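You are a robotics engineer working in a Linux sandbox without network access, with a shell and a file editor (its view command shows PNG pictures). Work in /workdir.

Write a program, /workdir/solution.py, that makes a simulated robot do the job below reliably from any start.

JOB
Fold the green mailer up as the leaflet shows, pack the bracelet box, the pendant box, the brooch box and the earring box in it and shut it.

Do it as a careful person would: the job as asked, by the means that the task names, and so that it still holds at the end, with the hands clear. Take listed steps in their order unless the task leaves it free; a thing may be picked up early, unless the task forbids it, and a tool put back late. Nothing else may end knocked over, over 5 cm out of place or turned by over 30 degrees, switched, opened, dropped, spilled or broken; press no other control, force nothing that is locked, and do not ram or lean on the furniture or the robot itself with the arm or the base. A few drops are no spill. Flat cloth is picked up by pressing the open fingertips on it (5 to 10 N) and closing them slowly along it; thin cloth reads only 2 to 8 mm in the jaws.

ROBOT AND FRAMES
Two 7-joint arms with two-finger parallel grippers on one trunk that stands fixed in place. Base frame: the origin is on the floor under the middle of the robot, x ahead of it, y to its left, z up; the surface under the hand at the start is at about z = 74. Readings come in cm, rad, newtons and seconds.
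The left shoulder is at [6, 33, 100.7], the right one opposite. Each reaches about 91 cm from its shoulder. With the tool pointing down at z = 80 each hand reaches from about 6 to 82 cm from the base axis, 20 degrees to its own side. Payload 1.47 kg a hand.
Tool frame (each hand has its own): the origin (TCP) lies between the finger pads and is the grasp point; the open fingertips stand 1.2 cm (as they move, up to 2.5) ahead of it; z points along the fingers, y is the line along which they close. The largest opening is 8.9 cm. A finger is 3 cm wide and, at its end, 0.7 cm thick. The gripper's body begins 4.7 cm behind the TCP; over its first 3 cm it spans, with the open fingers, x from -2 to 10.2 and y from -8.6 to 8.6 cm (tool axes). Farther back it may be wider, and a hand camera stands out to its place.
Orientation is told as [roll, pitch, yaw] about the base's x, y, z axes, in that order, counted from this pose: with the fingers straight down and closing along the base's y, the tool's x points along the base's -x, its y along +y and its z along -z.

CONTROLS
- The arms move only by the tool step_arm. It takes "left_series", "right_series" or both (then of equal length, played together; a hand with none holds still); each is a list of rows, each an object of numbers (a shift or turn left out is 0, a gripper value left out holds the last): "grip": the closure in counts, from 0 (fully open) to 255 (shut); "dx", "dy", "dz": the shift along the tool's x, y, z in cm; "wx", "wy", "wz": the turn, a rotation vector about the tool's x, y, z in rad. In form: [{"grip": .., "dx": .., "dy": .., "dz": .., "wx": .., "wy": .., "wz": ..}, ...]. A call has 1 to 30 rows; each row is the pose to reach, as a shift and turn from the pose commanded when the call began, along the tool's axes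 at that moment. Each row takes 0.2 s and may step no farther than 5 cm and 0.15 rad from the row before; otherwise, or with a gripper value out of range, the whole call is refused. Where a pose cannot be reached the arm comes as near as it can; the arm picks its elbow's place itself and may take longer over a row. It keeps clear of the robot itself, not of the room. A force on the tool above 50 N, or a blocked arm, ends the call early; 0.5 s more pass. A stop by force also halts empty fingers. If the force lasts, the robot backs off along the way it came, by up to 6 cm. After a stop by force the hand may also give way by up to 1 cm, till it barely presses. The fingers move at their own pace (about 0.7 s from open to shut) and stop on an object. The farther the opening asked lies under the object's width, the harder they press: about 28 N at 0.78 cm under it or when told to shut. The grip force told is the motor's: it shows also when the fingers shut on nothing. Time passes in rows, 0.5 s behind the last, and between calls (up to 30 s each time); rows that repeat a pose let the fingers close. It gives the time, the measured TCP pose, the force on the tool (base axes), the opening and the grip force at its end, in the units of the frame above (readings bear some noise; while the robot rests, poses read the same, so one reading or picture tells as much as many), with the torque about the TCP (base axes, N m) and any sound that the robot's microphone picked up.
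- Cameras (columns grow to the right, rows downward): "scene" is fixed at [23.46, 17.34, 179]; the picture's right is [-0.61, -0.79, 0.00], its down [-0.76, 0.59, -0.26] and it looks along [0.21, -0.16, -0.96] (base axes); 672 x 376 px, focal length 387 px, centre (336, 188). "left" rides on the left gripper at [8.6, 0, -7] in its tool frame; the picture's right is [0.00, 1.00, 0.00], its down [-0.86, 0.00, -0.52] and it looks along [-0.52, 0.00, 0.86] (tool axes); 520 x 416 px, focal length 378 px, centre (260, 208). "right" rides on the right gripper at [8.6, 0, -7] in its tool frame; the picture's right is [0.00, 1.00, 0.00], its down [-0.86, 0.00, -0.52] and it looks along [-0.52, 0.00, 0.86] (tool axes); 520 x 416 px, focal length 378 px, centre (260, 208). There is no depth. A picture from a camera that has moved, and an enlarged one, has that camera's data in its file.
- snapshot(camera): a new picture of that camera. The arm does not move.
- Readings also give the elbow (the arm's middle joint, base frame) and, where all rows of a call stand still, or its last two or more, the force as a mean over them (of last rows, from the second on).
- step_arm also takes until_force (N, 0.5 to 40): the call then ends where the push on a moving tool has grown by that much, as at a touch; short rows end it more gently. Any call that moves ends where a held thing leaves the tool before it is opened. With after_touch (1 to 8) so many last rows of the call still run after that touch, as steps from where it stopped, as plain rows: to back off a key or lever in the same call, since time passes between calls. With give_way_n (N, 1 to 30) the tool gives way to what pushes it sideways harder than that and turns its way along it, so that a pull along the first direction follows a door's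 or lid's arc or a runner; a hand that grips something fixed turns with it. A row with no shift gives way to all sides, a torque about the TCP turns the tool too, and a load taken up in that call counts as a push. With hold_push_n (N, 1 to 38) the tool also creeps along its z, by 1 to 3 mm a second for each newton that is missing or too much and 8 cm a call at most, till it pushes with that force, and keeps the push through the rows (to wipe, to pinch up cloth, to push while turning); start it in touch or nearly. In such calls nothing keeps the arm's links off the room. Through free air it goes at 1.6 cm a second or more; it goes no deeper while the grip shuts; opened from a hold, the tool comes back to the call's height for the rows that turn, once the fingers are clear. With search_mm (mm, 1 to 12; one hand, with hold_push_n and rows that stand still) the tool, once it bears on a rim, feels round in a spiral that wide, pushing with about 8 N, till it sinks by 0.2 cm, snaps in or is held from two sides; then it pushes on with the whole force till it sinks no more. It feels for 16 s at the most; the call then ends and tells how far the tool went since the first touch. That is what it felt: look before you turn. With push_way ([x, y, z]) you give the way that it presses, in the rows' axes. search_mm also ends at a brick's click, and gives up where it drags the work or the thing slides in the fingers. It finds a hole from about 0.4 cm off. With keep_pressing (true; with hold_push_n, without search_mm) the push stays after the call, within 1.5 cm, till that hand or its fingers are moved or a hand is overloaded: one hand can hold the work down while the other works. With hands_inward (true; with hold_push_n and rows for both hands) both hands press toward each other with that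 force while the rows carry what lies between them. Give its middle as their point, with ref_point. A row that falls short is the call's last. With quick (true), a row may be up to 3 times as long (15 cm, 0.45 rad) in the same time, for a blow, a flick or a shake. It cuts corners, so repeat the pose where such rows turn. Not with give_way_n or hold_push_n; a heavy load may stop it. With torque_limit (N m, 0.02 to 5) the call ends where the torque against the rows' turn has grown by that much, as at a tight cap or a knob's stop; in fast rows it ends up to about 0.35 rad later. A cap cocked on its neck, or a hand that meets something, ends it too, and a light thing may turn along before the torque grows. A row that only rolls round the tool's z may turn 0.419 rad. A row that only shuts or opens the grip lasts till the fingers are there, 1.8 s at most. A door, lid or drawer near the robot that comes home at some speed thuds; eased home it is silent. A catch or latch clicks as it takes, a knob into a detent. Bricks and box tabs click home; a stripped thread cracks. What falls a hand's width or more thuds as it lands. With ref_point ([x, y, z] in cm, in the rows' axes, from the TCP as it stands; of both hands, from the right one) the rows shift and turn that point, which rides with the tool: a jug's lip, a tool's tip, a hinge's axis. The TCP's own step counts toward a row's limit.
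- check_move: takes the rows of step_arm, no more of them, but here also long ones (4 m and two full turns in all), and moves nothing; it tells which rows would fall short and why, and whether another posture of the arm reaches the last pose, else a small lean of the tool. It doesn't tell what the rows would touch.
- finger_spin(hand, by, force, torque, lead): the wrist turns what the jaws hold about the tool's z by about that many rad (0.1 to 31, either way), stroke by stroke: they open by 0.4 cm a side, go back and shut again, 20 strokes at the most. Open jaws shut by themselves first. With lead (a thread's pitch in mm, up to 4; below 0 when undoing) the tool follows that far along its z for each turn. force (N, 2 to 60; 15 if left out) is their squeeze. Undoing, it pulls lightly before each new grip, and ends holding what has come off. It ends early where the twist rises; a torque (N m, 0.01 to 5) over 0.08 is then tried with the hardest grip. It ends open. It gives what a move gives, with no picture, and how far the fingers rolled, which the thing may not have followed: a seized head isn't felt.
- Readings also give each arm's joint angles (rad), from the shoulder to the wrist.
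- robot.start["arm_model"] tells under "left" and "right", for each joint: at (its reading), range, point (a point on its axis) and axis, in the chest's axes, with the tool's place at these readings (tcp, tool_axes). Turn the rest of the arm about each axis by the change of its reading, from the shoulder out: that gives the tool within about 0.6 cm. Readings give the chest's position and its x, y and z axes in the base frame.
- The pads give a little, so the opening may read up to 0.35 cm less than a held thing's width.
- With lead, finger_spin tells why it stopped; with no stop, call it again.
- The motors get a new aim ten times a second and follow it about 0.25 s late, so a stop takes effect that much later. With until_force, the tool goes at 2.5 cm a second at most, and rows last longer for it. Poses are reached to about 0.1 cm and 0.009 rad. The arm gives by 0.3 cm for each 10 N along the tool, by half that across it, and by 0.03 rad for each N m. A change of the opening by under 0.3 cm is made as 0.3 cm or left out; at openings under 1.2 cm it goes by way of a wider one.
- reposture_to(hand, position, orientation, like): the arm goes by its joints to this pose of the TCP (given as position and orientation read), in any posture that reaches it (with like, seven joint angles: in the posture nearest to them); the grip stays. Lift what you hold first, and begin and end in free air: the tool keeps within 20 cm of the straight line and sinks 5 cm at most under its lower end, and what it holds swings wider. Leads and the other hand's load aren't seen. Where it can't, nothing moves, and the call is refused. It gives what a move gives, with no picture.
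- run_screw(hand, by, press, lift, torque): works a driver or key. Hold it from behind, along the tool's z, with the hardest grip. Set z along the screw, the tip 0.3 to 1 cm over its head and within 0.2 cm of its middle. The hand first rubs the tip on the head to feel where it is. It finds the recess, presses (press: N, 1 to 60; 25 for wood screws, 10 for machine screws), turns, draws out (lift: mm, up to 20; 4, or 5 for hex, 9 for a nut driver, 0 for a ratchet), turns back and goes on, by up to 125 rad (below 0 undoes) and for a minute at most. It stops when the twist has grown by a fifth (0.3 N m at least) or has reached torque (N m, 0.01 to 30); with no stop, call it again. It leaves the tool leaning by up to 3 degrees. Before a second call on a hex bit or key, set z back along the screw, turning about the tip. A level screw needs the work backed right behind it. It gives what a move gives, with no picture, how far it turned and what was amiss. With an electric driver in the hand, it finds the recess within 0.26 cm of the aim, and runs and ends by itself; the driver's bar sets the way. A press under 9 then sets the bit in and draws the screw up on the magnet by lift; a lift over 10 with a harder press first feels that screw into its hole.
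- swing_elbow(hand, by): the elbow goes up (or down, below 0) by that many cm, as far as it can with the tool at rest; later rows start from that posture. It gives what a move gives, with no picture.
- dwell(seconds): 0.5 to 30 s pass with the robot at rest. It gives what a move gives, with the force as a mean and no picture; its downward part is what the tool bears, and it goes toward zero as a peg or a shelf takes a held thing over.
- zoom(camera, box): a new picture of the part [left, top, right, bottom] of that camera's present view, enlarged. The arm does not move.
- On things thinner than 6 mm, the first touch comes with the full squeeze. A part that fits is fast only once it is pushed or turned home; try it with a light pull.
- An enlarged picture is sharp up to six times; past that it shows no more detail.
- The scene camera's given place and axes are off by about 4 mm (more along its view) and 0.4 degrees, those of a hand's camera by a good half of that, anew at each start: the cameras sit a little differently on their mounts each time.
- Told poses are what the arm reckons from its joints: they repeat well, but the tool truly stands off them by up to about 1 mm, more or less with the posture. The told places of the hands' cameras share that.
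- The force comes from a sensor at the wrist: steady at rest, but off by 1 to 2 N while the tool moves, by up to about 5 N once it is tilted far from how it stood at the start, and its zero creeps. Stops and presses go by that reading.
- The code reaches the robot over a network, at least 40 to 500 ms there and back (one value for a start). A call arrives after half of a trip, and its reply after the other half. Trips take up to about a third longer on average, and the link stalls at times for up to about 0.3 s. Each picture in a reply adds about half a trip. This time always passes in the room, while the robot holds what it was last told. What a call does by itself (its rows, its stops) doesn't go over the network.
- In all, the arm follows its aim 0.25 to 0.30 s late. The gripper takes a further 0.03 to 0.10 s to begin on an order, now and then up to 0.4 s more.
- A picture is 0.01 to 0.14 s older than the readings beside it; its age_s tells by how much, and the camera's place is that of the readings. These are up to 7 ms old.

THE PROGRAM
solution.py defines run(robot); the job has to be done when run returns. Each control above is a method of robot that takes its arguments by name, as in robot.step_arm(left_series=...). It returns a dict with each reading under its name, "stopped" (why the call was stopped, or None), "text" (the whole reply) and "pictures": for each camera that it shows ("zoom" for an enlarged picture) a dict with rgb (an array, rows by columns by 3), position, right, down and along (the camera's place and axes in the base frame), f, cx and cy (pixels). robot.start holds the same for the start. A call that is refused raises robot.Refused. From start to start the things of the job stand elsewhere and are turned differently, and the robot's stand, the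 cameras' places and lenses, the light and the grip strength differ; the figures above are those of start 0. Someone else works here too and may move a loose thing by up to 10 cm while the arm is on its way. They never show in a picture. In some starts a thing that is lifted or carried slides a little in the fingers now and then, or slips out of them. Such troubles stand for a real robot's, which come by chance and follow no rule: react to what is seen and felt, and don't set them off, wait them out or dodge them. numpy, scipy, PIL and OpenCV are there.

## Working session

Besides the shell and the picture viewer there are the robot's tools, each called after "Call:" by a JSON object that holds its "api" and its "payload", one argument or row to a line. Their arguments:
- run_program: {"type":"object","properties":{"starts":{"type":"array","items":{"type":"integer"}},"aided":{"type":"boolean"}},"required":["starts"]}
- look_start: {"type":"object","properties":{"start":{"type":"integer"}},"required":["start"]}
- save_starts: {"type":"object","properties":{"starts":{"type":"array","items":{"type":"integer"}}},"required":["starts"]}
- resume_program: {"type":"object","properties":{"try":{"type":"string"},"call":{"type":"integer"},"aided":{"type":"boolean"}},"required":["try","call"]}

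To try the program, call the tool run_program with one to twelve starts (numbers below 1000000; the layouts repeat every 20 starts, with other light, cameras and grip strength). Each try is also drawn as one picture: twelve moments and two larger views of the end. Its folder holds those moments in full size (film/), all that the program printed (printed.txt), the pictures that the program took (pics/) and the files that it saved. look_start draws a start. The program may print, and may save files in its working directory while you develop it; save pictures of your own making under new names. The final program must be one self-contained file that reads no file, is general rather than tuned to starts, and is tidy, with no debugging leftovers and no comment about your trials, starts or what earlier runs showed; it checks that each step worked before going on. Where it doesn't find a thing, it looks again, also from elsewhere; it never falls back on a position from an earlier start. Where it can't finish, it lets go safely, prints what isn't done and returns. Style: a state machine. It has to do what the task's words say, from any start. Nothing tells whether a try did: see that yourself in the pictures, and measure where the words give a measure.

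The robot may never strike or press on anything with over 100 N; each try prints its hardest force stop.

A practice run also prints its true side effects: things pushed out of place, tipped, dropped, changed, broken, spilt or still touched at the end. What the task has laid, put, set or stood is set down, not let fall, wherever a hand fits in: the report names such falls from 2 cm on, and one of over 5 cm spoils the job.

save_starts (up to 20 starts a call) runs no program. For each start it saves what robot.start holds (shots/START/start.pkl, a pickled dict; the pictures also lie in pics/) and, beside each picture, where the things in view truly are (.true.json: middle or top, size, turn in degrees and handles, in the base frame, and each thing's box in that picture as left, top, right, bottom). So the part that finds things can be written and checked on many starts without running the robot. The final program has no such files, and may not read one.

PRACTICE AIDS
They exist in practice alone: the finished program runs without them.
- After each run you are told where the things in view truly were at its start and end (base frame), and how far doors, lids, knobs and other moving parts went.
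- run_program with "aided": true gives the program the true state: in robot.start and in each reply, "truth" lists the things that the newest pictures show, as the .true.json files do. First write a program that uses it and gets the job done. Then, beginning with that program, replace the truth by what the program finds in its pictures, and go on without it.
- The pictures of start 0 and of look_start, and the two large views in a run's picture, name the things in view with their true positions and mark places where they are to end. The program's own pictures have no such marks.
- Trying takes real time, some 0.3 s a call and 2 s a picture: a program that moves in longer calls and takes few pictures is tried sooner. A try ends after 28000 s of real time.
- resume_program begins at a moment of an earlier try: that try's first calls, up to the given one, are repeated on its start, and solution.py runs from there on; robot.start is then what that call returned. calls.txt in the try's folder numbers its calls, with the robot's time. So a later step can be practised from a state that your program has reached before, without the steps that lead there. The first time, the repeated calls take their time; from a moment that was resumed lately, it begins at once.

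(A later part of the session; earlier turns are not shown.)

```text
truly, at the end (base frame, cm): green mailer left wall top middle [46.4, 9.6, 80.1], turned to 87.9 degrees (shut 90.0, open 0.0); green mailer right wall top middle [46.6, -9.5, 80.1], turned to 89.2 degrees (shut 90.0, open 0.0); green mailer left outer wall middle [46.4, 9.9, 77.1], turned to 89.5 degrees (shut 90.0, open 0.0); green mailer right outer wall middle [46.6, -9.8, 77.1], turned to 89.5 degrees (shut 90.0, open 0.0); green mailer left lid wing middle [46.4, 8.8, 77.7], turned to 89.0 degrees (shut 90.0, open 0.0); green mailer right lid wing middle [46.7, -8.7, 77.6], turned to 89.0 degrees (shut 90.0, open 0.0); green mailer left inner wall middle [46.4, 9.2, 77.2], turned to 91.4 degrees (shut 90.0, open 0.0); green mailer right inner wall middle [46.6, -9.1, 77.2], turned to 90.1 degrees (shut 90.0, open 0.0); ring box lid middle [51.5, -49.5, 74.8], turned -97.0 degrees; green mailer lid middle [46.5, 0.1, 79.8], turned to 91.2 degrees (shut 90.0, open 0.0); green mailer front wall middle [40.8, 0.0, 77.1], turned to 89.2 degrees (shut 90.0, open 0.0); green mailer tuck flap middle [41.1, 0.0, 77.0], turned to 88.4 degrees (shut 90.0, open 0.0); green mailer back wall middle [52.1, 0.1, 77.1], turned to 91.2 degrees (shut 90.0, open 0.0); gold box neck middle [68.0, -50.0, 75.7], turned -84.0 degrees
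truly, parts that move: green mailer right lid wing turns from 90 (shut) to 0 (open) degrees: 0 at the start, 0 to 168.7 on the way, 89 at the end; green mailer right back ear turns from 90 (shut) to 0 (open) degrees: 0 at the start, -32.5 to 143.6 on the way, 89.5 at the end; green mailer right inner wall turns from 90 (shut) to 0 (open) degrees: 0 at the start, 0 to 109.4 on the way, 90.1 at the end; green mailer right wall top turns from 90 (shut) to 0 (open) degrees: 0 at the start, -0.5 to 98.6 on the way, 89.2 at the end; green mailer right outer wall turns from 90 (shut) to 0 (open) degrees: -0 at the start, -0 to 90.4 on the way, 89.5 at the end; green mailer lid turns from 90 (shut) to 0 (open) degrees: -0 at the start, -8.6 to 91.2 on the way, 91.2 at the end; green mailer back wall turns from 90 (shut) to 0 (open) degrees: -0 at the start, -0 to 150.4 on the way, 91.2 at the end; green mailer tuck flap turns from 90 (shut) to 0 (open) degrees: -0 at the start, -0 to 136.3 on the way, 88.4 at the end
Trying to pack the boxes: the pendant box is not properly in the fingers.
Trying to pack the boxes: the pendant box is no longer under the hand.
Trying to pack the boxes: the brooch box has moved.

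start 116: the program ran to its end; ended at 1188 s after 515 calls; force stops 0; side effects: none; picture: runs/086_start116/film.png
truly, at the start (base frame, cm): green mailer middle [40.7, -4.4, 74.1], turned -111.0 degrees; bracelet box middle [51.8, 26.6, 74.8], turned 28.0 degrees; green mailer inside top [41.1, -4.5, 74.3], turned -111.0 degrees; pendant box middle [58.2, -38.5, 74.8], turned -83.0 degrees; brooch box middle [50.8, -30.2, 74.8], turned -102.0 degrees; earring box middle [59.7, 8.3, 74.8], turned 173.0 degrees; green mailer left inner wall middle [47.6, 13.6, 74.1], turned to 0.0 degrees (shut 90.0, open 0.0); green mailer left wall top middle [46.5, 10.6, 74.1], turned to 0.0 degrees (shut 90.0, open 0.0); green mailer left outer wall middle [45.3, 7.6, 74.1], turned to -0.0 degrees (shut 90.0, open 0.0); green mailer left front ear middle [37.1, 9.8, 74.1], turned to -0.0 degrees (shut 90.0, open 0.0); green mailer left back ear middle [52.9, 3.7, 74.1], turned to 0.0 degrees (shut 90.0, open 0.0); green mailer right inner wall middle [33.8, -22.4, 74.1], turned to 0.0 degrees (shut 90.0, open 0.0); green mailer right wall top middle [34.9, -19.4, 74.1], turned to 0.0 degrees (shut 90.0, open 0.0); green mailer right back ear middle [44.3, -18.6, 74.1], turned to 0.0 degrees (shut 90.0, open 0.0); green mailer right outer wall middle [36.1, -16.3, 74.1], turned to -0.0 degrees (shut 90.0, open 0.0); green mailer front wall middle [32.7, -1.3, 74.1], turned to 0.0 degrees (shut 90.0, open 0.0)
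truly, at the end (base frame, cm): green mailer left wall top middle [43.8, 9.8, 80.1], turned to 87.0 degrees (shut 90.0, open 0.0); green mailer right wall top middle [43.7, -9.3, 80.1], turned to 89.1 degrees (shut 90.0, open 0.0); green mailer left outer wall middle [43.8, 10.1, 77.1], turned to 89.5 degrees (shut 90.0, open 0.0); green mailer left lid wing middle [43.8, 9.0, 77.7], turned to 89.0 degrees (shut 90.0, open 0.0); green mailer right outer wall middle [43.7, -9.6, 77.1], turned to 89.5 degrees (shut 90.0, open 0.0); green mailer left inner wall middle [43.8, 9.4, 77.2], turned to 92.3 degrees (shut 90.0, open 0.0); green mailer right lid wing middle [43.7, -8.5, 77.6], turned to 89.0 degrees (shut 90.0, open 0.0); green mailer right inner wall middle [43.7, -8.9, 77.2], turned to 90.2 degrees (shut 90.0, open 0.0); green mailer lid middle [43.8, 0.2, 79.8], turned to 91.1 degrees (shut 90.0, open 0.0); ring box lid middle [41.5, -54.5, 74.8], turned -97.0 degrees; green mailer front wall middle [38.0, 0.3, 77.1], turned to 89.2 degrees (shut 90.0, open 0.0); green mailer back wall middle [49.3, 0.2, 77.1], turned to 91.3 degrees (shut 90.0, open 0.0)
truly, parts that move: green mailer left inner wall turns from 90 (shut) to 0 (open) degrees: 0 at the start, 0 to 108.1 on the way, 92.3 at the end; green mailer left wall top turns from 90 (shut) to 0 (open) degrees: 0 at the start, 0 to 98.6 on the way, 87 at the end; green mailer left outer wall turns from 90 (shut) to 0 (open) degrees: -0 at the start, -0 to 90.5 on the way, 89.5 at the end; green mailer left front ear turns from 90 (shut) to 0 (open) degrees: -0 at the start, -34.1 to 151.8 on the way, 89.5 at the end; green mailer left back ear turns from 90 (shut) to 0 (open) degrees: 0 at the start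, -30.6 to 141.9 on the way, 89.5 at the end; green mailer right inner wall turns from 90 (shut) to 0 (open) degrees: 0 at the start, 0 to 108.2 on the way, 90.2 at the end; green mailer right wall top turns from 90 (shut) to 0 (open) degrees: 0 at the start, -0.5 to 99.1 on the way, 89.1 at the end; green mailer right back ear turns from 90 (shut) to 0 (open) degrees: 0 at the start, -30.6 to 143.8 on the way, 89.5 at the end

start 117: the program ran to its end; ended at 1077 s after 506 calls; force stops 0; side effects: none; picture: runs/086_start117/film.png
truly, at the start (base frame, cm): green mailer middle [43.1, -6.3, 74.1], turned -117.0 degrees; bracelet box middle [63.6, 19.4, 74.8], turned 83.0 degrees; green mailer inside top [43.5, -6.5, 74.3], turned -117.0 degrees; pendant box middle [54.8, -41.4, 74.8], turned -35.0 degrees; brooch box middle [59.9, -33.3, 74.8], turned 23.0 degrees; earring box middle [45.8, 30.5, 74.8], turned -133.0 degrees; green mailer left front ear middle [41.1, 8.3, 74.1], turned to -0.0 degrees (shut 90.0, open 0.0); green mailer left inner wall middle [52.0, 10.9, 74.1], turned to 0.0 degrees (shut 90.0, open 0.0); green mailer left wall top middle [50.5, 8.0, 74.1], turned to 0.0 degrees (shut 90.0, open 0.0); green mailer left outer wall middle [49.0, 5.1, 74.1], turned to -0.0 degrees (shut 90.0, open 0.0); green mailer right back ear middle [45.1, -20.8, 74.1], turned to 0.0 degrees (shut 90.0, open 0.0); green mailer right wall top middle [35.7, -20.6, 74.1], turned to 0.0 degrees (shut 90.0, open 0.0); green mailer right outer wall middle [37.2, -17.6, 74.1], turned to -0.0 degrees (shut 90.0, open 0.0); green mailer left back ear middle [56.1, 0.5, 74.1], turned to 0.0 degrees (shut 90.0, open 0.0); green mailer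 right inner wall middle [34.2, -23.4, 74.1], turned to 0.0 degrees (shut 90.0, open 0.0); green mailer front wall middle [35.5, -2.3, 74.1], turned to 0.0 degrees (shut 90.0, open 0.0)
truly, at the end (base frame, cm): green mailer right wall top middle [44.2, -12.9, 80.0], turned to 90.9 degrees (shut 90.0, open 0.0); green mailer right outer wall middle [44.2, -13.2, 77.1], turned to 89.5 degrees (shut 90.0, open 0.0); green mailer right lid wing middle [44.3, -12.1, 77.6], turned to 89.0 degrees (shut 90.0, open 0.0); green mailer right inner wall middle [44.2, -12.5, 77.1], turned to 88.4 degrees (shut 90.0, open 0.0); green mailer left wall top middle [43.8, 6.2, 80.1], turned to 86.2 degrees (shut 90.0, open 0.0); green mailer left outer wall middle [43.8, 6.5, 77.1], turned to 89.5 degrees (shut 90.0, open 0.0); green mailer left lid wing middle [43.9, 5.4, 77.7], turned to 89.0 degrees (shut 90.0, open 0.0); green mailer lid middle [44.0, -3.4, 79.8], turned to 91.1 degrees (shut 90.0, open 0.0); green mailer left inner wall middle [43.8, 5.8, 77.2], turned to 93.1 degrees (shut 90.0, open 0.0); green mailer front wall middle [38.3, -3.5, 77.1], turned to 89.1 degrees (shut 90.0, open 0.0); green mailer tuck flap middle [38.6, -3.5, 77.0], turned to 88.4 degrees (shut 90.0, open 0.0); green mailer back wall middle [49.6, -3.2, 77.1], turned to 91.3 degrees (shut 90.0, open 0.0); ring box lid middle [41.5, -59.5, 74.8], turned -97.0 degrees; gold box neck middle [58.0, -60.0, 75.7], turned -84.0 degrees
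truly, parts that move: green mailer left front ear turns from 90 (shut) to 0 (open) degrees: -0 at the start, -32.5 to 148.5 on the way, 89.5 at the end; green mailer left inner wall turns from 90 (shut) to 0 (open) degrees: 0 at the start, 0 to 109.1 on the way, 93.1 at the end; green mailer left wall top turns from 90 (shut) to 0 (open) degrees: 0 at the start, 0 to 98.2 on the way, 86.2 at the end; green mailer left outer wall turns from 90 (shut) to 0 (open) degrees: -0 at the start, -0 to 90.5 on the way, 89.5 at the end; green mailer right back ear turns from 90 (shut) to 0 (open) degrees: 0 at the start, -33.6 to 144.9 on the way, 89.5 at the end; green mailer right wall top turns from 90 (shut) to 0 (open) degrees: 0 at the start, -0.5 to 99 on the way, 90.9 at the end; green mailer right outer wall turns from 90 (shut) to 0 (open) degrees: -0 at the start, -0 to 90.4 on the way, 89.5 at the end; green mailer left back ear turns from 90 (shut) to 0 (open) degrees: 0 at the start, -33.6 to 146.4 on the way, 89.5 at the end
Trying to pack the boxes: the brooch box is not properly in the fingers.

start 118: the program ran to its end; ended at 1067 s after 531 calls; force stops 0; side effects: none; picture: runs/086_start118/film.png
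truly, at the start (base frame, cm): green mailer middle [40.9, 2.6, 74.1], turned -90.0 degrees; bracelet box middle [55.2, 19.9, 74.8], turned 167.0 degrees; green mailer inside top [41.3, 2.6, 74.3], turned -90.0 degrees; pendant box middle [33.6, -35.7, 74.8], turned -130.0 degrees; brooch box middle [65.1, -29.6, 74.8], turned 153.0 degrees; earring box middle [62.6, 28.1, 74.8], turned -103.0 degrees; green mailer right inner wall middle [40.8, -16.7, 74.1], turned to 0.0 degrees (shut 90.0, open 0.0); green mailer right wall top middle [40.8, -13.5, 74.1], turned to 0.0 degrees (shut 90.0, open 0.0); green mailer right outer wall middle [40.9, -10.2, 74.1], turned to -0.0 degrees (shut 90.0, open 0.0); green mailer right back ear middle [49.3, -9.4, 74.1], turned to 0.0 degrees (shut 90.0, open 0.0); green mailer left outer wall middle [40.9, 15.4, 74.1], turned to -0.0 degrees (shut 90.0, open 0.0); green mailer left wall top middle [40.9, 18.7, 74.1], turned to 0.0 degrees (shut 90.0, open 0.0); green mailer right front ear middle [32.4, -9.3, 74.1], turned to -0.0 degrees (shut 90.0, open 0.0); green mailer left inner wall middle [41.0, 21.9, 74.1], turned to 0.0 degrees (shut 90.0, open 0.0); green mailer left back ear middle [49.4, 14.6, 74.1], turned to 0.0 degrees (shut 90.0, open 0.0); green mailer left front ear middle [32.5, 14.6, 74.1], turned to -0.0 degrees (shut 90.0, open 0.0)
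truly, at the end (base frame, cm): green mailer left wall top middle [44.1, 10.0, 80.1], turned to 85.0 degrees (shut 90.0, open 0.0); green mailer right wall top middle [44.2, -9.0, 80.1], turned to 88.4 degrees (shut 90.0, open 0.0); green mailer left outer wall middle [44.1, 10.4, 77.1], turned to 89.5 degrees (shut 90.0, open 0.0); green mailer left lid wing middle [44.2, 9.3, 77.7], turned to 89.0 degrees (shut 90.0, open 0.0); green mailer left inner wall middle [44.1, 9.7, 77.2], turned to 94.3 degrees (shut 90.0, open 0.0); green mailer right outer wall middle [44.2, -9.3, 77.1], turned to 89.5 degrees (shut 90.0, open 0.0); green mailer right lid wing middle [44.2, -8.2, 77.6], turned to 89.0 degrees (shut 90.0, open 0.0); green mailer right inner wall middle [44.2, -8.6, 77.2], turned to 90.9 degrees (shut 90.0, open 0.0); green mailer lid middle [44.2, 0.5, 79.8], turned to 91.2 degrees (shut 90.0, open 0.0); green mailer front wall middle [38.5, 0.5, 77.1], turned to 89.2 degrees (shut 90.0, open 0.0); green mailer tuck flap middle [38.8, 0.5, 77.0], turned to 88.4 degrees (shut 90.0, open 0.0); green mailer back wall middle [49.7, 0.5, 77.1], turned to 91.2 degrees (shut 90.0, open 0.0); gold box neck middle [53.0, -55.0, 75.7], turned -84.0 degrees
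truly, parts that move: green mailer right inner wall turns from 90 (shut) to 0 (open) degrees: 0 at the start, -0.2 to 108.9 on the way, 90.9 at the end; green mailer right wall top turns from 90 (shut) to 0 (open) degrees: 0 at the start, -0.4 to 99.1 on the way, 88.4 at the end; green mailer right outer wall turns from 90 (shut) to 0 (open) degrees: -0 at the start, -0 to 90.5 on the way, 89.5 at the end; green mailer right back ear turns from 90 (shut) to 0 (open) degrees: 0 at the start, -34.5 to 145.9 on the way, 89.5 at the end; green mailer left outer wall turns from 90 (shut) to 0 (open) degrees: -0 at the start, -0 to 90.5 on the way, 89.5 at the end; green mailer left wall top turns from 90 (shut) to 0 (open) degrees: 0 at the start, 0 to 98.1 on the way, 85 at the end; green mailer right front ear turns from 90 (shut) to 0 (open) degrees: -0 at the start, -33 to 146.9 on the way, 89.5 at the end; green mailer left inner wall turns from 90 (shut) to 0 (open) degrees: 0 at the start, 0 to 109.4 on the way, 94.3 at the end
Trying to pack the boxes: the brooch box is no longer under the hand.

start 119: the program ran to its end; ended at 1508 s after 654 calls; force stops 0; side effects: none; picture: runs/086_start119/film.png
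truly, at the start (base frame, cm): green mailer middle [39.5, 4.3, 74.1], turned -83.0 degrees; bracelet box middle [59.9, 32.7, 74.8], turned -104.0 degrees; green mailer inside top [39.8, 4.4, 74.3], turned -83.0 degrees; pendant box middle [55.6, -31.7, 74.8], turned 105.0 degrees; brooch box middle [32.1, -22.7, 74.8], turned -102.0 degrees; earring box middle [50.9, 29.4, 74.8], turned 45.0 degrees; green mailer left back ear middle [46.4, 17.3, 74.1], turned to 0.0 degrees (shut 90.0, open 0.0); green mailer left outer wall middle [37.9, 17.0, 74.1], turned to -0.0 degrees (shut 90.0, open 0.0); green mailer left wall top middle [37.5, 20.3, 74.1], turned to -0.0 degrees (shut 90.0, open 0.0); green mailer left inner wall middle [37.1, 23.5, 74.1], turned to 0.0 degrees (shut 90.0, open 0.0); green mailer left lid wing middle [55.1, 17.2, 74.2], turned to 0.0 degrees (shut 90.0, open 0.0); green mailer left front ear middle [29.6, 15.2, 74.1], turned to -0.0 degrees (shut 90.0, open 0.0); green mailer back wall middle [48.0, 5.4, 74.1], turned to -0.0 degrees (shut 90.0, open 0.0); green mailer right inner wall middle [41.8, -14.8, 74.1], turned to 0.0 degrees (shut 90.0, open 0.0); green mailer right wall top middle [41.4, -11.6, 74.1], turned to 0.0 degrees (shut 90.0, open 0.0); green mailer lid middle [56.4, 6.4, 74.1], turned to -0.0 degrees (shut 90.0, open 0.0)
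truly, at the end (base frame, cm): green mailer middle [44.8, 0.2, 74.1], turned -90.0 degrees; bracelet box middle [60.5, 34.3, 74.8], turned -103.0 degrees; green mailer inside top [45.2, 0.2, 74.3], turned -90.0 degrees; pendant box middle [48.1, 0.2, 75.1], turned 90.0 degrees; brooch box middle [42.8, -2.8, 75.1], turned -90.0 degrees; earring box middle [43.1, 3.7, 75.1], turned 0.0 degrees; green mailer left lid wing middle [50.6, 11.0, 85.6], turned to 0.3 degrees (shut 90.0, open 0.0); green mailer right lid wing middle [50.6, -10.7, 85.6], turned to 0.0 degrees (shut 90.0, open 0.0); green mailer left wall top middle [44.8, 9.7, 80.1], turned to 89.3 degrees (shut 90.0, open 0.0); green mailer right wall top middle [44.8, -9.3, 80.1], turned to 88.2 degrees (shut 90.0, open 0.0); green mailer tuck flap middle [50.6, 0.2, 93.6], turned to 1.0 degrees (shut 90.0, open 0.0); green mailer left outer wall middle [44.8, 10.0, 77.1], turned to 89.5 degrees (shut 90.0, open 0.0); green mailer right outer wall middle [44.8, -9.7, 77.1], turned to 89.5 degrees (shut 90.0, open 0.0); green mailer left front ear middle [41.6, 9.7, 77.0], turned to 89.5 degrees (shut 90.0, open 0.0); green mailer left inner wall middle [44.8, 9.3, 77.2], turned to 90.0 degrees (shut 90.0, open 0.0); green mailer left back ear middle [48.0, 9.7, 77.0], turned to 89.5 degrees (shut 90.0, open 0.0)
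truly, parts that move: green mailer left back ear turns from 90 (shut) to 0 (open) degrees: 0 at the start, -36.8 to 145.1 on the way, 89.5 at the end; green mailer left outer wall turns from 90 (shut) to 0 (open) degrees: -0 at the start, -0 to 90.5 on the way, 89.5 at the end; green mailer left wall top turns from 90 (shut) to 0 (open) degrees: -0 at the start, -0 to 99.1 on the way, 89.3 at the end; green mailer left inner wall turns from 90 (shut) to 0 (open) degrees: 0 at the start, 0 to 109.4 on the way, 90 at the end; green mailer left lid wing turns from 90 (shut) to 0 (open) degrees: 0 at the start, 0 to 0.3 on the way, 0.3 at the end; green mailer left front ear turns from 90 (shut) to 0 (open) degrees: -0 at the start, -26.7 to 149.6 on the way, 89.5 at the end; green mailer back wall turns from 90 (shut) to 0 (open) degrees: -0 at the start, -0 to 151.6 on the way, 89.3 at the end; green mailer right inner wall turns from 90 (shut) to 0 (open) degrees: 0 at the start, 0 to 109.1 on the way, 91.1 at the end
Not done: pack the boxes; fold the tuck flap and the wings; shut the lid.
```

```bash
cd /workdir; cp -r src src_v7; cp solution.py solution_086.py; cat runs/086_start119/printed.txt; tail -n 260 runs/086_start119/calls.txt | cut -c1-160 | head -120
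```

```text
Not done: pack the boxes; fold the tuck flap and the wings; shut the lid.
395 849.6 s step_arm
396 854.5 s step_arm
397 857.6 s step_arm
398 860.1 s step_arm
399 865.0 s reposture_to
400 865.2 s snapshot
401 865.5 s snapshot
402 865.8 s snapshot
403 870.0 s reposture_to
404 870.2 s snapshot
405 872.9 s reposture_to
406 875.4 s reposture_to
407 875.6 s snapshot
408 878.2 s reposture_to
409 884.2 s reposture_to
410 886.5 s step_arm
411 891.4 s step_arm
412 894.5 s step_arm
413 897.0 s step_arm
414 901.9 s reposture_to
415 902.0 s snapshot
416 902.4 s snapshot
417 902.7 s snapshot
418 907.5 s reposture_to
419 907.7 s snapshot
420 910.4 s reposture_to
421 912.9 s reposture_to
422 913.1 s snapshot
423 915.8 s reposture_to
424 922.1 s reposture_to
425 924.4 s step_arm
426 929.3 s step_arm
427 932.5 s step_arm
428 935.0 s step_arm
429 939.8 s reposture_to
430 940.0 s snapshot
431 940.3 s snapshot
432 940.7 s snapshot
433 944.7 s reposture_to
434 944.9 s snapshot
435 947.6 s reposture_to
436 950.1 s reposture_to
437 950.3 s snapshot
438 953.0 s reposture_to
439 959.0 s reposture_to
440 961.3 s step_arm
441 966.4 s step_arm
442 969.5 s step_arm
443 972.0 s step_arm
444 976.9 s reposture_to
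445 977.0 s snapshot
446 977.4 s snapshot
447 977.8 s snapshot
448 982.7 s reposture_to
449 982.9 s snapshot
450 985.6 s reposture_to
451 988.2 s reposture_to
452 988.4 s snapshot
453 991.0 s reposture_to
454 997.2 s reposture_to
455 999.5 s step_arm
456 1004.5 s step_arm
457 1007.6 s step_arm
458 1010.1 s step_arm
459 1015.0 s reposture_to
460 1015.1 s snapshot
461 1015.5 s snapshot
462 1015.8 s snapshot
463 1020.6 s reposture_to
464 1020.8 s snapshot
465 1023.5 s reposture_to
466 1026.0 s reposture_to
467 1026.2 s snapshot
468 1028.9 s reposture_to
469 1035.0 s reposture_to
470 1037.3 s step_arm
471 1042.2 s step_arm
472 1045.3 s step_arm
473 1047.8 s step_arm
474 1052.7 s reposture_to
475 1052.9 s snapshot
476 1053.2 s snapshot
477 1053.5 s snapshot
478 1058.5 s reposture_to
479 1058.6 s snapshot
480 1061.3 s reposture_to
481 1063.9 s reposture_to
482 1064.1 s snapshot
483 1066.7 s reposture_to
484 1073.2 s reposture_to
485 1075.5 s step_arm
486 1080.4 s step_arm
487 1083.5 s step_arm
488 1086.2 s step_arm
489 1091.1 s reposture_to
490 1091.3 s snapshot
491 1091.6 s snapshot
492 1091.9 s snapshot
493 1096.4 s reposture_to
494 1096.6 s snapshot
495 1099.3 s reposture_to
496 1101.8 s reposture_to
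497 1102.0 s snapshot
498 1104.7 s reposture_to
499 1111.1 s reposture_to
500 1113.5 s step_arm
501 1118.4 s step_arm
502 1121.5 s step_arm
503 1124.2 s step_arm
504 1129.1 s reposture_to
505 1129.3 s snapshot
506 1129.6 s snapshot
507 1130.0 s snapshot
508 1134.3 s reposture_to
509 1134.5 s snapshot
510 1137.1 s reposture_to
511 1139.7 s reposture_to
512 1139.9 s snapshot
513 1142.6 s reposture_to
514 1148.8 s reposture_to
```

View /workdir/runs/086_start119/film.png

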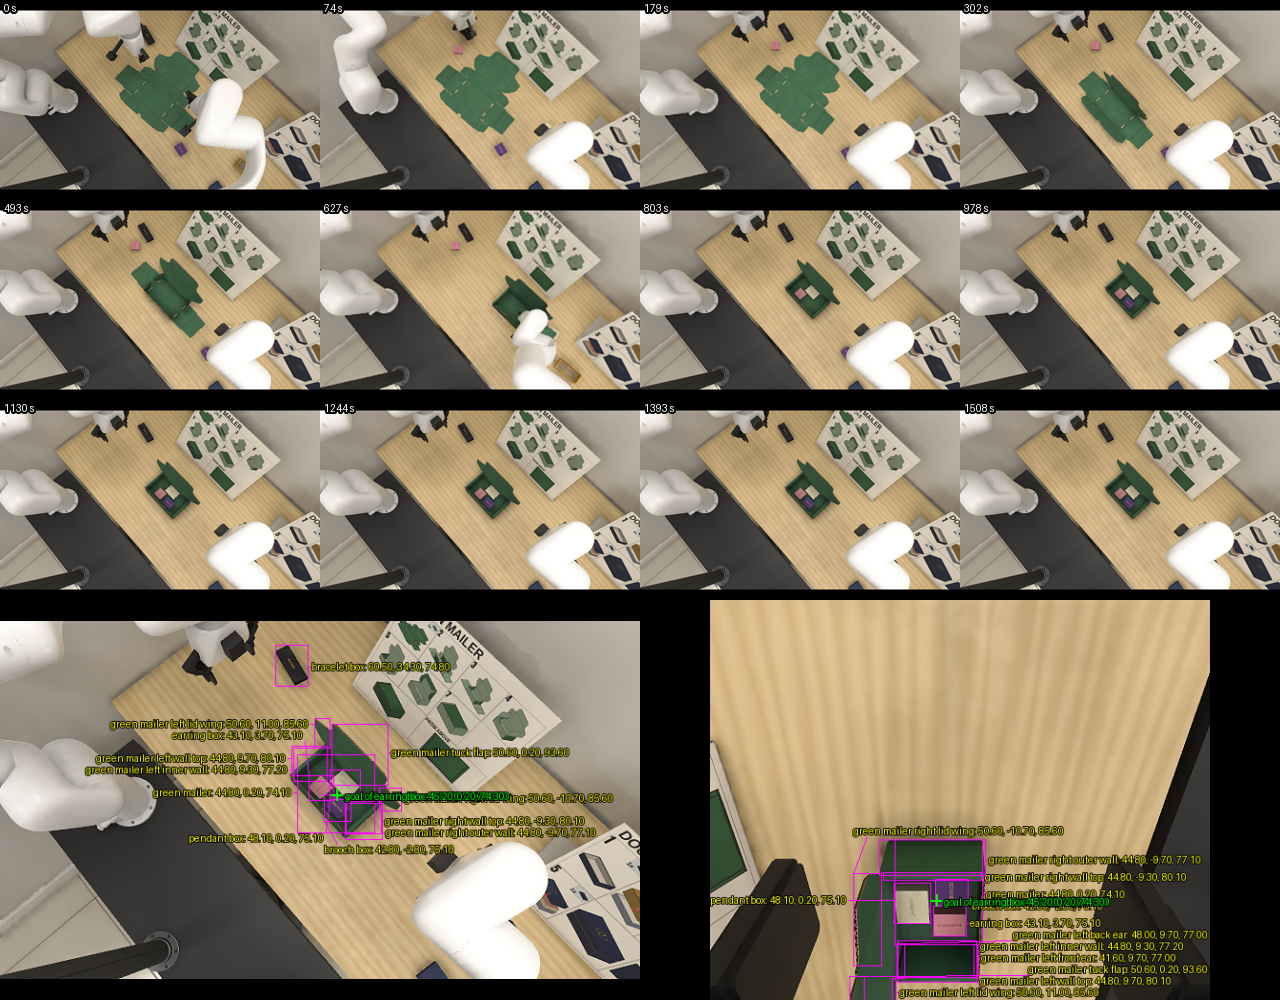

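```bash
cd /workdir && wc -l src/*.py && cat src/p6*.py
```

```text
     1 src/arms_saved.py
   128 src/dev.py
    13 src/e1.py
    22 src/e2.py
    41 src/e3.py
    17 src/e4.py
    14 src/e5.py
     8 src/e6.py
     2 src/e7.py
     5 src/e8.py
    23 src/e9.py
   111 src/lib0.py
   456 src/p1_geometry.py
   247 src/p2_rig.py
   367 src/p3_sight.py
   380 src/p4_fold.py
   114 src/p5_lid.py
   232 src/p6_pack.py
   261 src/p7_job.py
     2 src/x_cross.py
    11 src/x_drop.py
  2455 total


# ----------------------------------------------------------------------------- moving the boxes

# Where each box goes in the tray, in the order of packing: the hand only fits near the tray's middle, and its fingers
# can close from front to back only above the floor. Place of the box's underside; turn of the hand in the tray;
# turns of the hand on the box (0: closing across its width); lean of the hand toward its camera; how far the box is
# then shoved toward the back wall.
Slot = collections.namedtuple("Slot", "place turns grips lean shove")
SLOTS = {
    "pendant box": Slot((1.9, 0, CARD), (tilted(),), (90, -90), 22, 2.1),
    "earring box": Slot((-1.9, 3.4, CARD), (tilted(),), (0, 90, 180, -90), 0, 0),
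    "brooch box": Slot((-1.9, -3.15, CARD), (tilted(),), (90, -90), 0, 0),
    "bracelet box": Slot((-1.0, 0, CARD + Box.height), (tilted(-10, 0, 90), tilted(-10, 0, -90)), (0, 180), 0, 0),
}
Grasp = collections.namedtuple("Grasp", "hand turn lean")
OVER_TABLE, OVER_WALL = 4.5, 8.5
CROWDING = (-1, 0.3), (0.3, 1.0), (1.0, 3.0)


class Packer:
    """The moves that take the boxes about. They are carried low, and set down by touch."""

    def __init__(self, rig, sight):
        self.rig, self.sight, self.boxes, self.holder = rig, sight, {}, None
        self.crossing = 0  # the side wall that a box has been taken over without being set down yet

    @staticmethod
    def width(box, grasp):
        return box.size[0 if grasp.turn % 180 else 1]

    def on_box(self, box, grasp):
        """The hand as it holds a box: with about half its strength, which the card bears."""
        depth = 0.6 if grasp.lean == 0 else 0.3 + 1.6 * abs(sin(grasp.lean))
        return box.pose((0, 0, depth), rot_z(grasp.turn) @ tilted(-grasp.lean), grip_for(self.width(box, grasp) - 0.2))

    def around_box(self, box, grasp):
        return self.on_box(box, grasp).with_grip(grip_for(self.width(box, grasp) + 2.4))

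    def approach(self, box, grasp):
        """From a pose within easy reach, by way of one that shows the box, down to it."""
        pose = self.around_box(box, grasp)
        hover = pose.moved(pose.axes[:, 2] * -8).with_grip(OPEN)
        reach = (hover.p - self.rig.arms[grasp.hand].points[1]) * (1, 1, 0)
        length = np.linalg.norm(reach)
        return [hover.moved(UP * 5 + reach * (np.clip(length, 34, 56) / length - 1)), hover, pose]

    def crowding(self, box, path, mailer):
        """How much the hand along a path comes near anything but the bare table; 0 is not at all."""
        table, card = self.sight.table, mailer.points()
        others = table.under([other for other in self.boxes.values() if other and other.name != box.name], 0.4)
        fields = (others, 2.2, 3), (table.room(table.free) <= 0.5, 4.0, 3), (table.tall(), 22, 60)
        worst = 0.0
        for pose in in_steps(path, 4, 0.4):
            points = hand_points(pose)
            worst = max(worst, sum(table.at(cells, points[points[:, 2] < TABLE + height]).sum() / many for cells, height, many in fields)
                        + 8 * max(0.0, 0.6 - hand_gap(pose, card[card[:, 2] > TABLE + 1])))
        return worst

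    def choose(self, box, options, path_of, mailer, checked, crowded):
        """The option whose way an arm can go and is crowded within some bounds; only its first poses are checked for that."""
        options = [o for o in options if crowded[0] < self.crowding(box, path_of(o)[1:checked], mailer) <= crowded[1]]
        with contextlib.suppress(Trouble):
            return self.rig.choose(options, lambda o: {o[0].hand: path_of(o)}, 0.2 if crowded[1] < 1 else -0.1)
        return None

    def pick(self, box, grasp):
        """Takes a box after a look at it from close by; gives it as it lay."""
        rig, hand = self.rig, grasp.hand
        high, hover, _ = self.approach(box, grasp)
        self.boxes[box.name] = None
        rig.come(hand, high, 0)
        rig.go(hand, hover, step=2.5)
        seen = self.sight.box_in(box.name, self.sight.views(hand))
        if seen is None:
            raise Trouble(f"the {box.name} is no longer where it was")
        seen = seen.placed(*seen.origin[:2], box.yaw + wrap(seen.yaw - box.yaw, 90 if box.size[0] == box.size[1] else 180))
        if np.linalg.norm(seen.origin - box.origin) > 2 or abs(seen.yaw - box.yaw) > 12:
            self.boxes[box.name] = seen
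            raise Trouble(f"the {box.name} has moved")
        pose = self.around_box(seen, grasp)
        rig.go(hand, pose.moved(pose.axes[:, 2] * -2.5), step=1.5)
        if likeness(seen, self.sight.views(hand)) < 0.6:
            raise Trouble(f"the {box.name} is no longer under the hand")
        if rig.go(hand, pose, step=0.5, until_force=5):
            raise Trouble(f"a finger has met something beside the {box.name}")
        rig.go(hand, pose.with_grip(grip_for(self.width(box, grasp) + 0.6)), self.on_box(seen, grasp))
        self.holder = hand
        self.check_hold(box, grasp)
        return seen

    def check_hold(self, box, grasp):
        if not self.rig.squeezes(grasp.hand) or self.rig.width(grasp.hand) > self.width(box, grasp) + 0.5:
            raise Trouble(f"the {box.name} is not properly in the fingers")

    def lower(self, hand, pose):
        """Lowers the held box to a pose by touch. If it lands on the edge of something, the torque tells which way
        to dodge; if dodging does not help, it may stay on top of another box."""
        rig = self.rig
        for short in (1.2, 1.2, 1.2, Box.height + 0.9):
            free = rig.torque(hand)
            if not rig.go(hand, pose.moved(UP * -0.35), step=0.5, until_force=6) or rig.pose(hand).p[2] < pose.p[2] + short:
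                return
            if not rig.squeezes(hand):
                raise Trouble("the box has slipped out of the fingers")
            dodge = np.cross(rig.torque(hand) - free, UP)
            dodge *= 0.7 / max(np.linalg.norm(dodge), 0.025)
            rig.go(hand, rig.aims[hand].moved(UP * 0.8), rig.aims[hand].moved(UP * 0.8 + dodge), step=0.5)
            pose = pose.moved(dodge)
        raise Trouble("the box meets something on its way down")

    def release(self):
        hand, self.holder = self.holder, None
        self.rig.grip(hand, grip_for(self.rig.width(hand) + 0.9))

    def tip_over(self, box, mailer):
        """Lays a box flat that has come to stand on its edge."""
        def path_of(option):
            return [box.pose((0, y * option[1], box.height + z), rot_z(option[0].turn), SHUT)
                    for y, z in ((-3.5, 4), (-3.5, -1.5), (2.5, 0), (2.5, 4))]
        options = [(Grasp(hand, turn, 0), way) for way in (1, -1) for hand in HANDS for turn in (0, 180)]
        option = self.choose(box, options, path_of, mailer, None, (-1, 1.0))
        self.boxes[box.name] = None
        if option is None:
            raise Trouble(f"no hand can lay the {box.name} flat")
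        hand, path = option[0].hand, path_of(option)
        self.rig.come(hand, path[0], 0)
        self.rig.go(hand, *path, step=0.5, until_force=9)
        self.rig.retire(hand)

    def shifting_path(self, box, grasp, place):
        start, end = (self.on_box(b, grasp) for b in (box, place))
        return [start.moved(UP * OVER_TABLE), end.moved(UP * OVER_TABLE), end.moved(UP * 1.8), end]

    def shift_box(self, box, places, mailer):
        """Lays a box down in the first of some places on the table that a hand can take it to."""
        rig = self.rig
        if box.stands:
            self.tip_over(box, mailer)
            return

        def path_of(option):
            return self.approach(box, option[0]) + self.shifting_path(box, *option)
        turns = [turn for turn in (0, 180, 90, -90) if self.width(box, Grasp(None, turn, 0)) < 7]
        hands = sorted(HANDS, key=lambda hand: -SIDE[hand] * box.origin[1])[:1 if abs(box.origin[1]) > 15 else 2]
        for crowded, leans, place in itertools.product(CROWDING, ((0,), (25, -25)), places):
            options = [(Grasp(*grasp), place) for grasp in itertools.product(hands, turns, leans)]
            option = self.choose(box, options, path_of, mailer, None, crowded)
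            if option:
                break
        else:
            self.boxes[box.name] = None
            raise Trouble(f"no hand can shift the {box.name}")
        grasp, hand = option[0], option[0].hand
        path = self.shifting_path(self.pick(box, grasp), *option)
        rig.go(hand, *path[:3], step=2.0)
        self.check_hold(box, grasp)
        self.lower(hand, path[3])
        self.release()
        rig.shift(hand, UP * 6, step=2.0)
        rig.retire(hand)

    def packing_path(self, box, grasp, turn, mailer):
        """Up from the table, to the tray's side, round to the slot's turn, over the slot and down into it."""
        start, slot = self.on_box(box, grasp), SLOTS[box.name]
        in_tray = mailer.axes @ turn @ rot_z(-grasp.turn) @ box.axes.T
        end = Pose(mailer.world(slot.place) + in_tray @ (start.p - box.origin), in_tray @ start.axes, start.grip)
        end = end.moved(UP * box.size[1] / 2 * math.sqrt(max(0.0, 1 - in_tray[2, 2] ** 2)))
        lifted, over = start.moved(UP * OVER_TABLE), Pose((*end.p[:2], start.p[2] + OVER_WALL), end.axes, end.grip)
        x, y, _ = mailer.world((-2, 24 * SIDE[grasp.hand], 0))
        return [lifted, *[Pose((x, y, pose.p[2]), pose.axes, pose.grip) for pose in (lifted, over)], over, end]

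    def slide_in_hand(self, box, grasp):
        """How far the held box, which lay as given, has slid in the fingers."""
        was, now = self.on_box(box, grasp), self.rig.pose(grasp.hand)
        turn = now.axes @ was.axes.T
        heading = turn @ box.axes[:, 0]
        due = Box(box.name, now.p + turn @ (box.origin - was.p), math.degrees(math.atan2(heading[1], heading[0])))
        views = self.sight.views(grasp.hand)
        seen = fit(due, views, shrinks=(8, 4))
        across = unit(now.axes[:, 0] * (1, 1, 0))
        slide = (seen.origin - due.origin) @ across
        if likeness(seen, views) < 0.5 or abs(slide) > 1.6:
            raise Trouble(f"the {box.name} hangs askew in the fingers")
        return across * slide * (abs(slide) > 0.3)

    def packing_option(self, box, mailer, crowded):
        """A grasp and a turn with which a hand can take a box from where it lies to its slot; or None."""
        slot, hand = SLOTS[box.name], HAND[1 if box.origin[1] > mailer.origin[1] else -1]
        options = [(Grasp(hand, grip, slot.lean), turn) for grip in slot.grips for turn in slot.turns if not box.stands]
        return self.choose(box, options, lambda o: self.approach(box, o[0]) + self.packing_path(box, *o, mailer),
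                           mailer, -2, (-1, crowded))

    def make_handy(self, box, spots, mailer):
        """Lays a box down on one of some spots, turned so that it can be packed from there."""
        places = [box.placed(*spot, box.yaw + turn) for spot in spots for turn in (0, 30, -30, 60, -60, 90, -90)]
        handy = list(itertools.islice((place for place in places if self.packing_option(place, mailer, 0.3)), 6))
        self.shift_box(box, handy + places[::7], mailer)

    def pack_box(self, box, option, mailer):
        rig, grasp, hand = self.rig, option[0], option[0].hand
        box = self.pick(box, grasp)
        lifted, arrived, turned, over, end = self.packing_path(box, *option, mailer)
        rig.go(hand, lifted, arrived, turned, step=2.5)
        self.check_hold(box, grasp)
        slide = self.slide_in_hand(box, grasp)
        self.sight.confirm(mailer, hand)
        self.crossing = SIDE[hand]
        rig.go(hand, over.moved(-slide), step=2.5)
        self.check_hold(box, grasp)
        self.lower(hand, end.moved(-slide))
        if SLOTS[box.name].shove:
            pose, shove = rig.pose(hand).with_grip(end.grip), mailer.axes[:, 0] * SLOTS[box.name].shove
            rig.go(hand, pose.moved(UP * 0.4), pose.moved(UP * 0.4 + shove), step=0.4)
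            self.lower(hand, pose.moved(shove))
        self.release()
        self.crossing = 0
        rig.shift(hand, UP * 7, step=1.5)
        rig.retire(hand)

    def put_back(self, mailer):
        """Sets a box that is still in the fingers down on the table."""
        rig, hand = self.rig, self.holder
        rig.sync(hand)
        if rig.squeezes(hand):
            pose = rig.aims[hand]
            x, y, _ = mailer.local(pose.p)
            if abs(y) < 20 and abs(x) < 12:
                lifted = Pose((*pose.p[:2], TABLE + OVER_WALL + 3), pose.axes, pose.grip)
                rig.go(hand, lifted, lifted.moved(mailer.axes[:, 1] * (24 * SIDE[hand] - y)), step=2.0)
            rig.shift(hand, UP * min(0.0, TABLE + 2.3 - rig.aims[hand].p[2]), step=0.5, until_force=6)
        self.release()
```

```bash
cd /workdir && cat src/p7*.py
```

```text
# ----------------------------------------------------------------------------- the job

class State(enum.Enum):
    SURVEY = "find the mailer and the boxes"
    CLEAR = "clear the room for folding"
    BREAK_IN = "break in the long creases"
    BACK_WALL = "raise the back wall"
    FRONT_WALL = "raise the front wall"
    EARS = "fold the ears in"
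    LOOSEN = "raise the side flaps"
    LEFT_WALL = "roll the left wall down"
    RIGHT_WALL = "roll the right wall down"
    PACK = "pack the boxes"
    LID_FLAPS = "fold the tuck flap and the wings"
    SHUT = "shut the lid"
    DONE = "done"


TURNS_ALLOWED = collections.defaultdict(lambda: 8, {State.CLEAR: 16, State.PACK: 24, State.LID_FLAPS: 14})
TROUBLES_IN_A_ROW = 4
LONG_WALLS = [("back",), ("front",)]


def flap(side):
    return tuple((part, side) for part in ("outer", "top", "inner"))


class Job:
    """The state machine. A state looks at what is there; it passes on if its work is done, else it acts and looks again."""

    def __init__(self, robot):
        self.rig = Rig(robot)
        self.sight = Sight(self.rig)
        self.folder, self.packer = Folder(self.rig, self.sight), Packer(self.rig, self.sight)
        self.turns, self.done = collections.Counter(), set()
        self.overfold = {"back": None, "front": None}
        self.flat_place = self.bench = None

    def run(self, state=State.SURVEY):
        troubles = 0
        while state is not State.DONE and self.turns[state] < TURNS_ALLOWED[state] and troubles < TROUBLES_IN_A_ROW:
            self.turns[state] += 1
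            try:
                self.let_go()
                state, troubles = getattr(self, state.name.lower())(), 0
            except Exception as trouble:  # whatever it is, the hands are freed and the work is looked at anew
                print(f"Trying to {state.value}: {trouble}.")
                self.sight.latest.clear()
                troubles += 1
        if state is not State.DONE:
            for _ in range(3):
                with contextlib.suppress(Trouble, self.rig.robot.Refused):
                    self.let_go()
            print("Not done:", "; ".join(s.value for s in list(State)[list(State).index(state):-1]) + ".")

    def let_go(self):
        """Frees both hands, the one that holds the mailer down last."""
        self.rig.planned = {}
        if self.packer.holder:
            self.packer.put_back(self.folder.mailer)
        for hand in sorted(HANDS, key=lambda hand: hand != self.rig.moved_last):
            self.rig.withdraw(hand)

    def look(self, groups, from_above=False):
        """Measures the mailer's place and some creases; gives the angles of all."""
        self.folder.mailer = self.sight.find_mailer(self.folder.mailer, groups, from_above)
        return self.folder.mailer.folds

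    def look_at_lid(self):
        return self.look([("lid",), ("tuck",), (("wing", 1),), (("wing", -1),)], from_above=True)

    def look_at_walls(self):
        """Ears that are folded in do not show against the card, so each is taken for that until it is seen."""
        self.assume(dict.fromkeys(EARS, 75.0))
        return self.look(LONG_WALLS + [(ear,) for ear in EARS])

    def assume(self, folds):
        """Notes the angles of creases that the cameras cannot measure."""
        self.folder.mailer = self.folder.mailer.folded(folds)

    def off_bench(self):
        mailer = self.folder.mailer
        return np.linalg.norm(mailer.origin - self.bench.origin) > 2.5 or abs(mailer.yaw) > 6

    def aside(self):
        """Where the left arm has room to roll the left wall down."""
        y = np.clip(self.rig.room_width["left"] - 70, -17, -13)
        return Mailer(max(50, self.bench.origin[0]), y, 0)

    def box(self, name):
        self.packer.boxes[name] = self.packer.boxes[name] or self.sight.find_box(name)
        return self.packer.boxes[name]

    def spots(self, box, kept_clear, near):
        """Some places on the table with room for a box and the fingers, the nearest to a point first."""
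        table, radius = self.sight.table, np.linalg.norm(box.size) / 2
        others = table.under([other for other in self.packer.boxes.values() if other and other.name != box.name], 0)
        reach = np.minimum(*[np.linalg.norm(table.cells - arm.points[1, :2], axis=2) for arm in self.rig.arms.values()])
        fitting = (table.room(table.free & ~others) > radius + 2) & (table.room(~kept_clear) > radius + 0.5) & (reach < 68)
        costs = np.linalg.norm(table.cells - near, axis=2) + 1.5 * np.abs(reach - np.clip(reach, 34, 56))
        spots = []
        for spot in table.cells[fitting][np.argsort(costs[fitting])]:
            if len(spots) < 5 and all(np.linalg.norm(spot - other) > 7 for other in spots):
                spots.append(spot)
        return spots

    def survey(self):
        self.folder.mailer, self.packer.boxes = self.sight.survey(1 + self.turns[State.SURVEY])
        near, far = self.sight.table.free_stretch(14)
        self.rig.room_width["left"] = max(OWN_WIDTH["left"], self.sight.table.left_edge())
        y = min(0.0, self.rig.room_width["left"] - 52)
        self.flat_place = Mailer(max(near + 8, min(44, far - 31)), y, 0)
        self.bench = Mailer(max(44, near + 8), y, 0)
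        return State.CLEAR

    def folding_room(self):
        """The cells that the flat mailer and the low parts of the hands will sweep."""
        table, blank = self.sight.table, self.folder.mailer
        sweep = [a.towards(b, t) for a, b in ((blank, self.flat_place), (self.flat_place, self.bench)) for t in span(0, 1, 0.1)]
        fields = [place.world([(x, y, 0) for x, y in mirrored([(near, half), (far, half)])]) for place, near, far, half in
                  ((blank, -16, 0, 7), (self.flat_place, -18, 0, 7), (self.bench, -14, 14, 28), (self.aside(), -8, 8, 16))]
        return table.under(sweep, 1.0) | table.cover(fields)

    def clear(self):
        self.look([])
        room = self.folding_room()
        for box in [self.box(name) for name in BOX_SIZES]:
            if (self.sight.table.under([box], 0) & room).any():
                places = [box.placed(*spot, box.yaw) for spot in self.spots(box, room, box.origin[:2])]
                self.packer.shift_box(box, places, self.folder.mailer)
                return State.CLEAR
        return State.BREAK_IN

    def break_in(self):
        folds = self.look([("front",), ("back",), ("base", "back"), ("front",)])
        if folds["base"] > 10:
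            self.folder.rock_onto_base()
            return State.BREAK_IN
        self.assume({"base": 0.0})
        if folds["back"] > 15 and folds["front"] > 12:
            return State.BACK_WALL
        self.folder.break_back_crease(self.flat_place)
        return State.BREAK_IN

    def next_overfold(self, wall):
        """How far to fold a long wall over: by as much more as it stands short of upright. None if it will do."""
        angle, last = self.look_at_walls()[wall], self.overfold[wall]
        if angle > 79.5:
            return None
        self.overfold[wall] = 150.5 if last is None or angle < 60 else min(162.0, last + (83 - angle) / 2)
        return self.overfold[wall]

    def back_wall(self):
        angle = self.next_overfold("back")
        if angle is None:
            return State.FRONT_WALL
        self.folder.raise_back_wall(angle)
        return State.BACK_WALL

    def front_wall(self):
        angle = self.next_overfold("front")
        if angle is None:
            return State.EARS
        self.folder.raise_front_wall(angle)
        return State.FRONT_WALL

    def ears(self):
        folds = self.look_at_walls()
        if self.off_bench():
            self.folder.slide_to(self.bench)
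            return State.EARS
        for side in (1, -1):
            if ("ears", side) not in self.done or min(folds["front ear", side], folds["back ear", side]) < 15:
                self.folder.fold_ears(side)
                self.done.add(("ears", side))
                return State.EARS
        self.assume(dict.fromkeys(EARS, 75.0))
        return State.LOOSEN

    def loosen(self):
        if self.look([*LONG_WALLS, flap(-1)[:1], flap(-1)[1:]])["outer", -1] > 15:
            return State.LEFT_WALL
        if self.off_bench():
            self.folder.slide_to(self.bench)
        else:
            self.folder.loosen_flap(-1)
        return State.LOOSEN

    def side_wall(self, side, place):
        """True if the wall of one side is locked: it stands, and has clicked or has been pressed twice."""
        folds = self.look([*LONG_WALLS, flap(side), flap(side)[:1], flap(side)[1:], flap(-side)[:1]])
        if self.turns["locking", side] >= 2 and folds["outer", side] > 80:
            self.assume(dict.fromkeys([*flap(side), ("front ear", side), ("back ear", side)], 90.0))
            return True
        self.turns["locking", side] += 2 if self.folder.fold_side(side, place) else 1
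        self.assume(dict.fromkeys(flap(side), 90.0))
        return False

    def left_wall(self):
        return State.RIGHT_WALL if self.side_wall(1, self.aside()) else State.LEFT_WALL

    def right_wall(self):
        return State.PACK if self.side_wall(-1, self.bench) else State.RIGHT_WALL

    def pack(self):
        self.look([("lid",)])
        mailer, name = self.folder.mailer, next(name for name in SLOTS if name not in self.done)
        if self.packer.boxes[name] is None and self.sight.in_tray(name, mailer):
            if self.packer.crossing:
                self.folder.clear_rim(self.packer.crossing)
            self.done.add(name)
            return State.LID_FLAPS if self.done >= set(SLOTS) else State.PACK
        box, table, benched = self.box(name), self.sight.table, mailer.towards(self.bench, 1)
        side = math.copysign(1, benched.local(box.origin)[1])
        in_the_way = (table.under([box], 0) & table.under([benched], 2.5)).any()
        option = None if in_the_way or self.off_bench() else self.packer.packing_option(box, mailer, 0.3 + 0.7 * self.turns[name])
        if option:
            self.packer.pack_box(box, option, mailer)
        elif in_the_way != self.off_bench():  # the tray makes room for the hand, or comes back
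            self.packer.boxes[name] = None
            self.folder.slide_to(self.bench.shifted(0, -9 * side * in_the_way))
        else:
            self.turns[name] += 1
            spots = self.spots(box, table.under([mailer, benched], 6), benched.world((4, 22 * side, 0))[:2])
            self.packer.make_handy(box, spots, mailer)
        return State.PACK

    def lid_flaps(self):
        folds = self.look_at_lid()
        if self.off_bench():
            self.folder.slide_to(self.bench)
            return State.LID_FLAPS
        for crease, least in (("tuck", 27), (("wing", -1), 80), (("wing", 1), 80)):
            if folds[crease] < least and self.turns[crease] < 3:
                self.turns[crease] += 1
                if crease == "tuck":
                    self.folder.break_tuck(-1)
                    self.assume({"tuck": 58.0})
                else:
                    self.folder.fold_wing(crease[1])
                return State.LID_FLAPS
        return State.SHUT

    def shut(self):
        lid = self.look([("lid",), ("tuck",)])["lid"]
        if lid > 80 and "lid" in self.done:
            return State.DONE
        if lid < 30:
            self.folder.swing_lid(1)
        else:
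            self.folder.come_onto_lid(1)
        self.assume({"lid": 90.0, "tuck": 90.0, ("wing", 1): 90.0, ("wing", -1): 90.0})
        self.folder.press_lid(1)
        self.done.add("lid")
        return State.SHUT


def run(robot):
    Job(robot).run()
```

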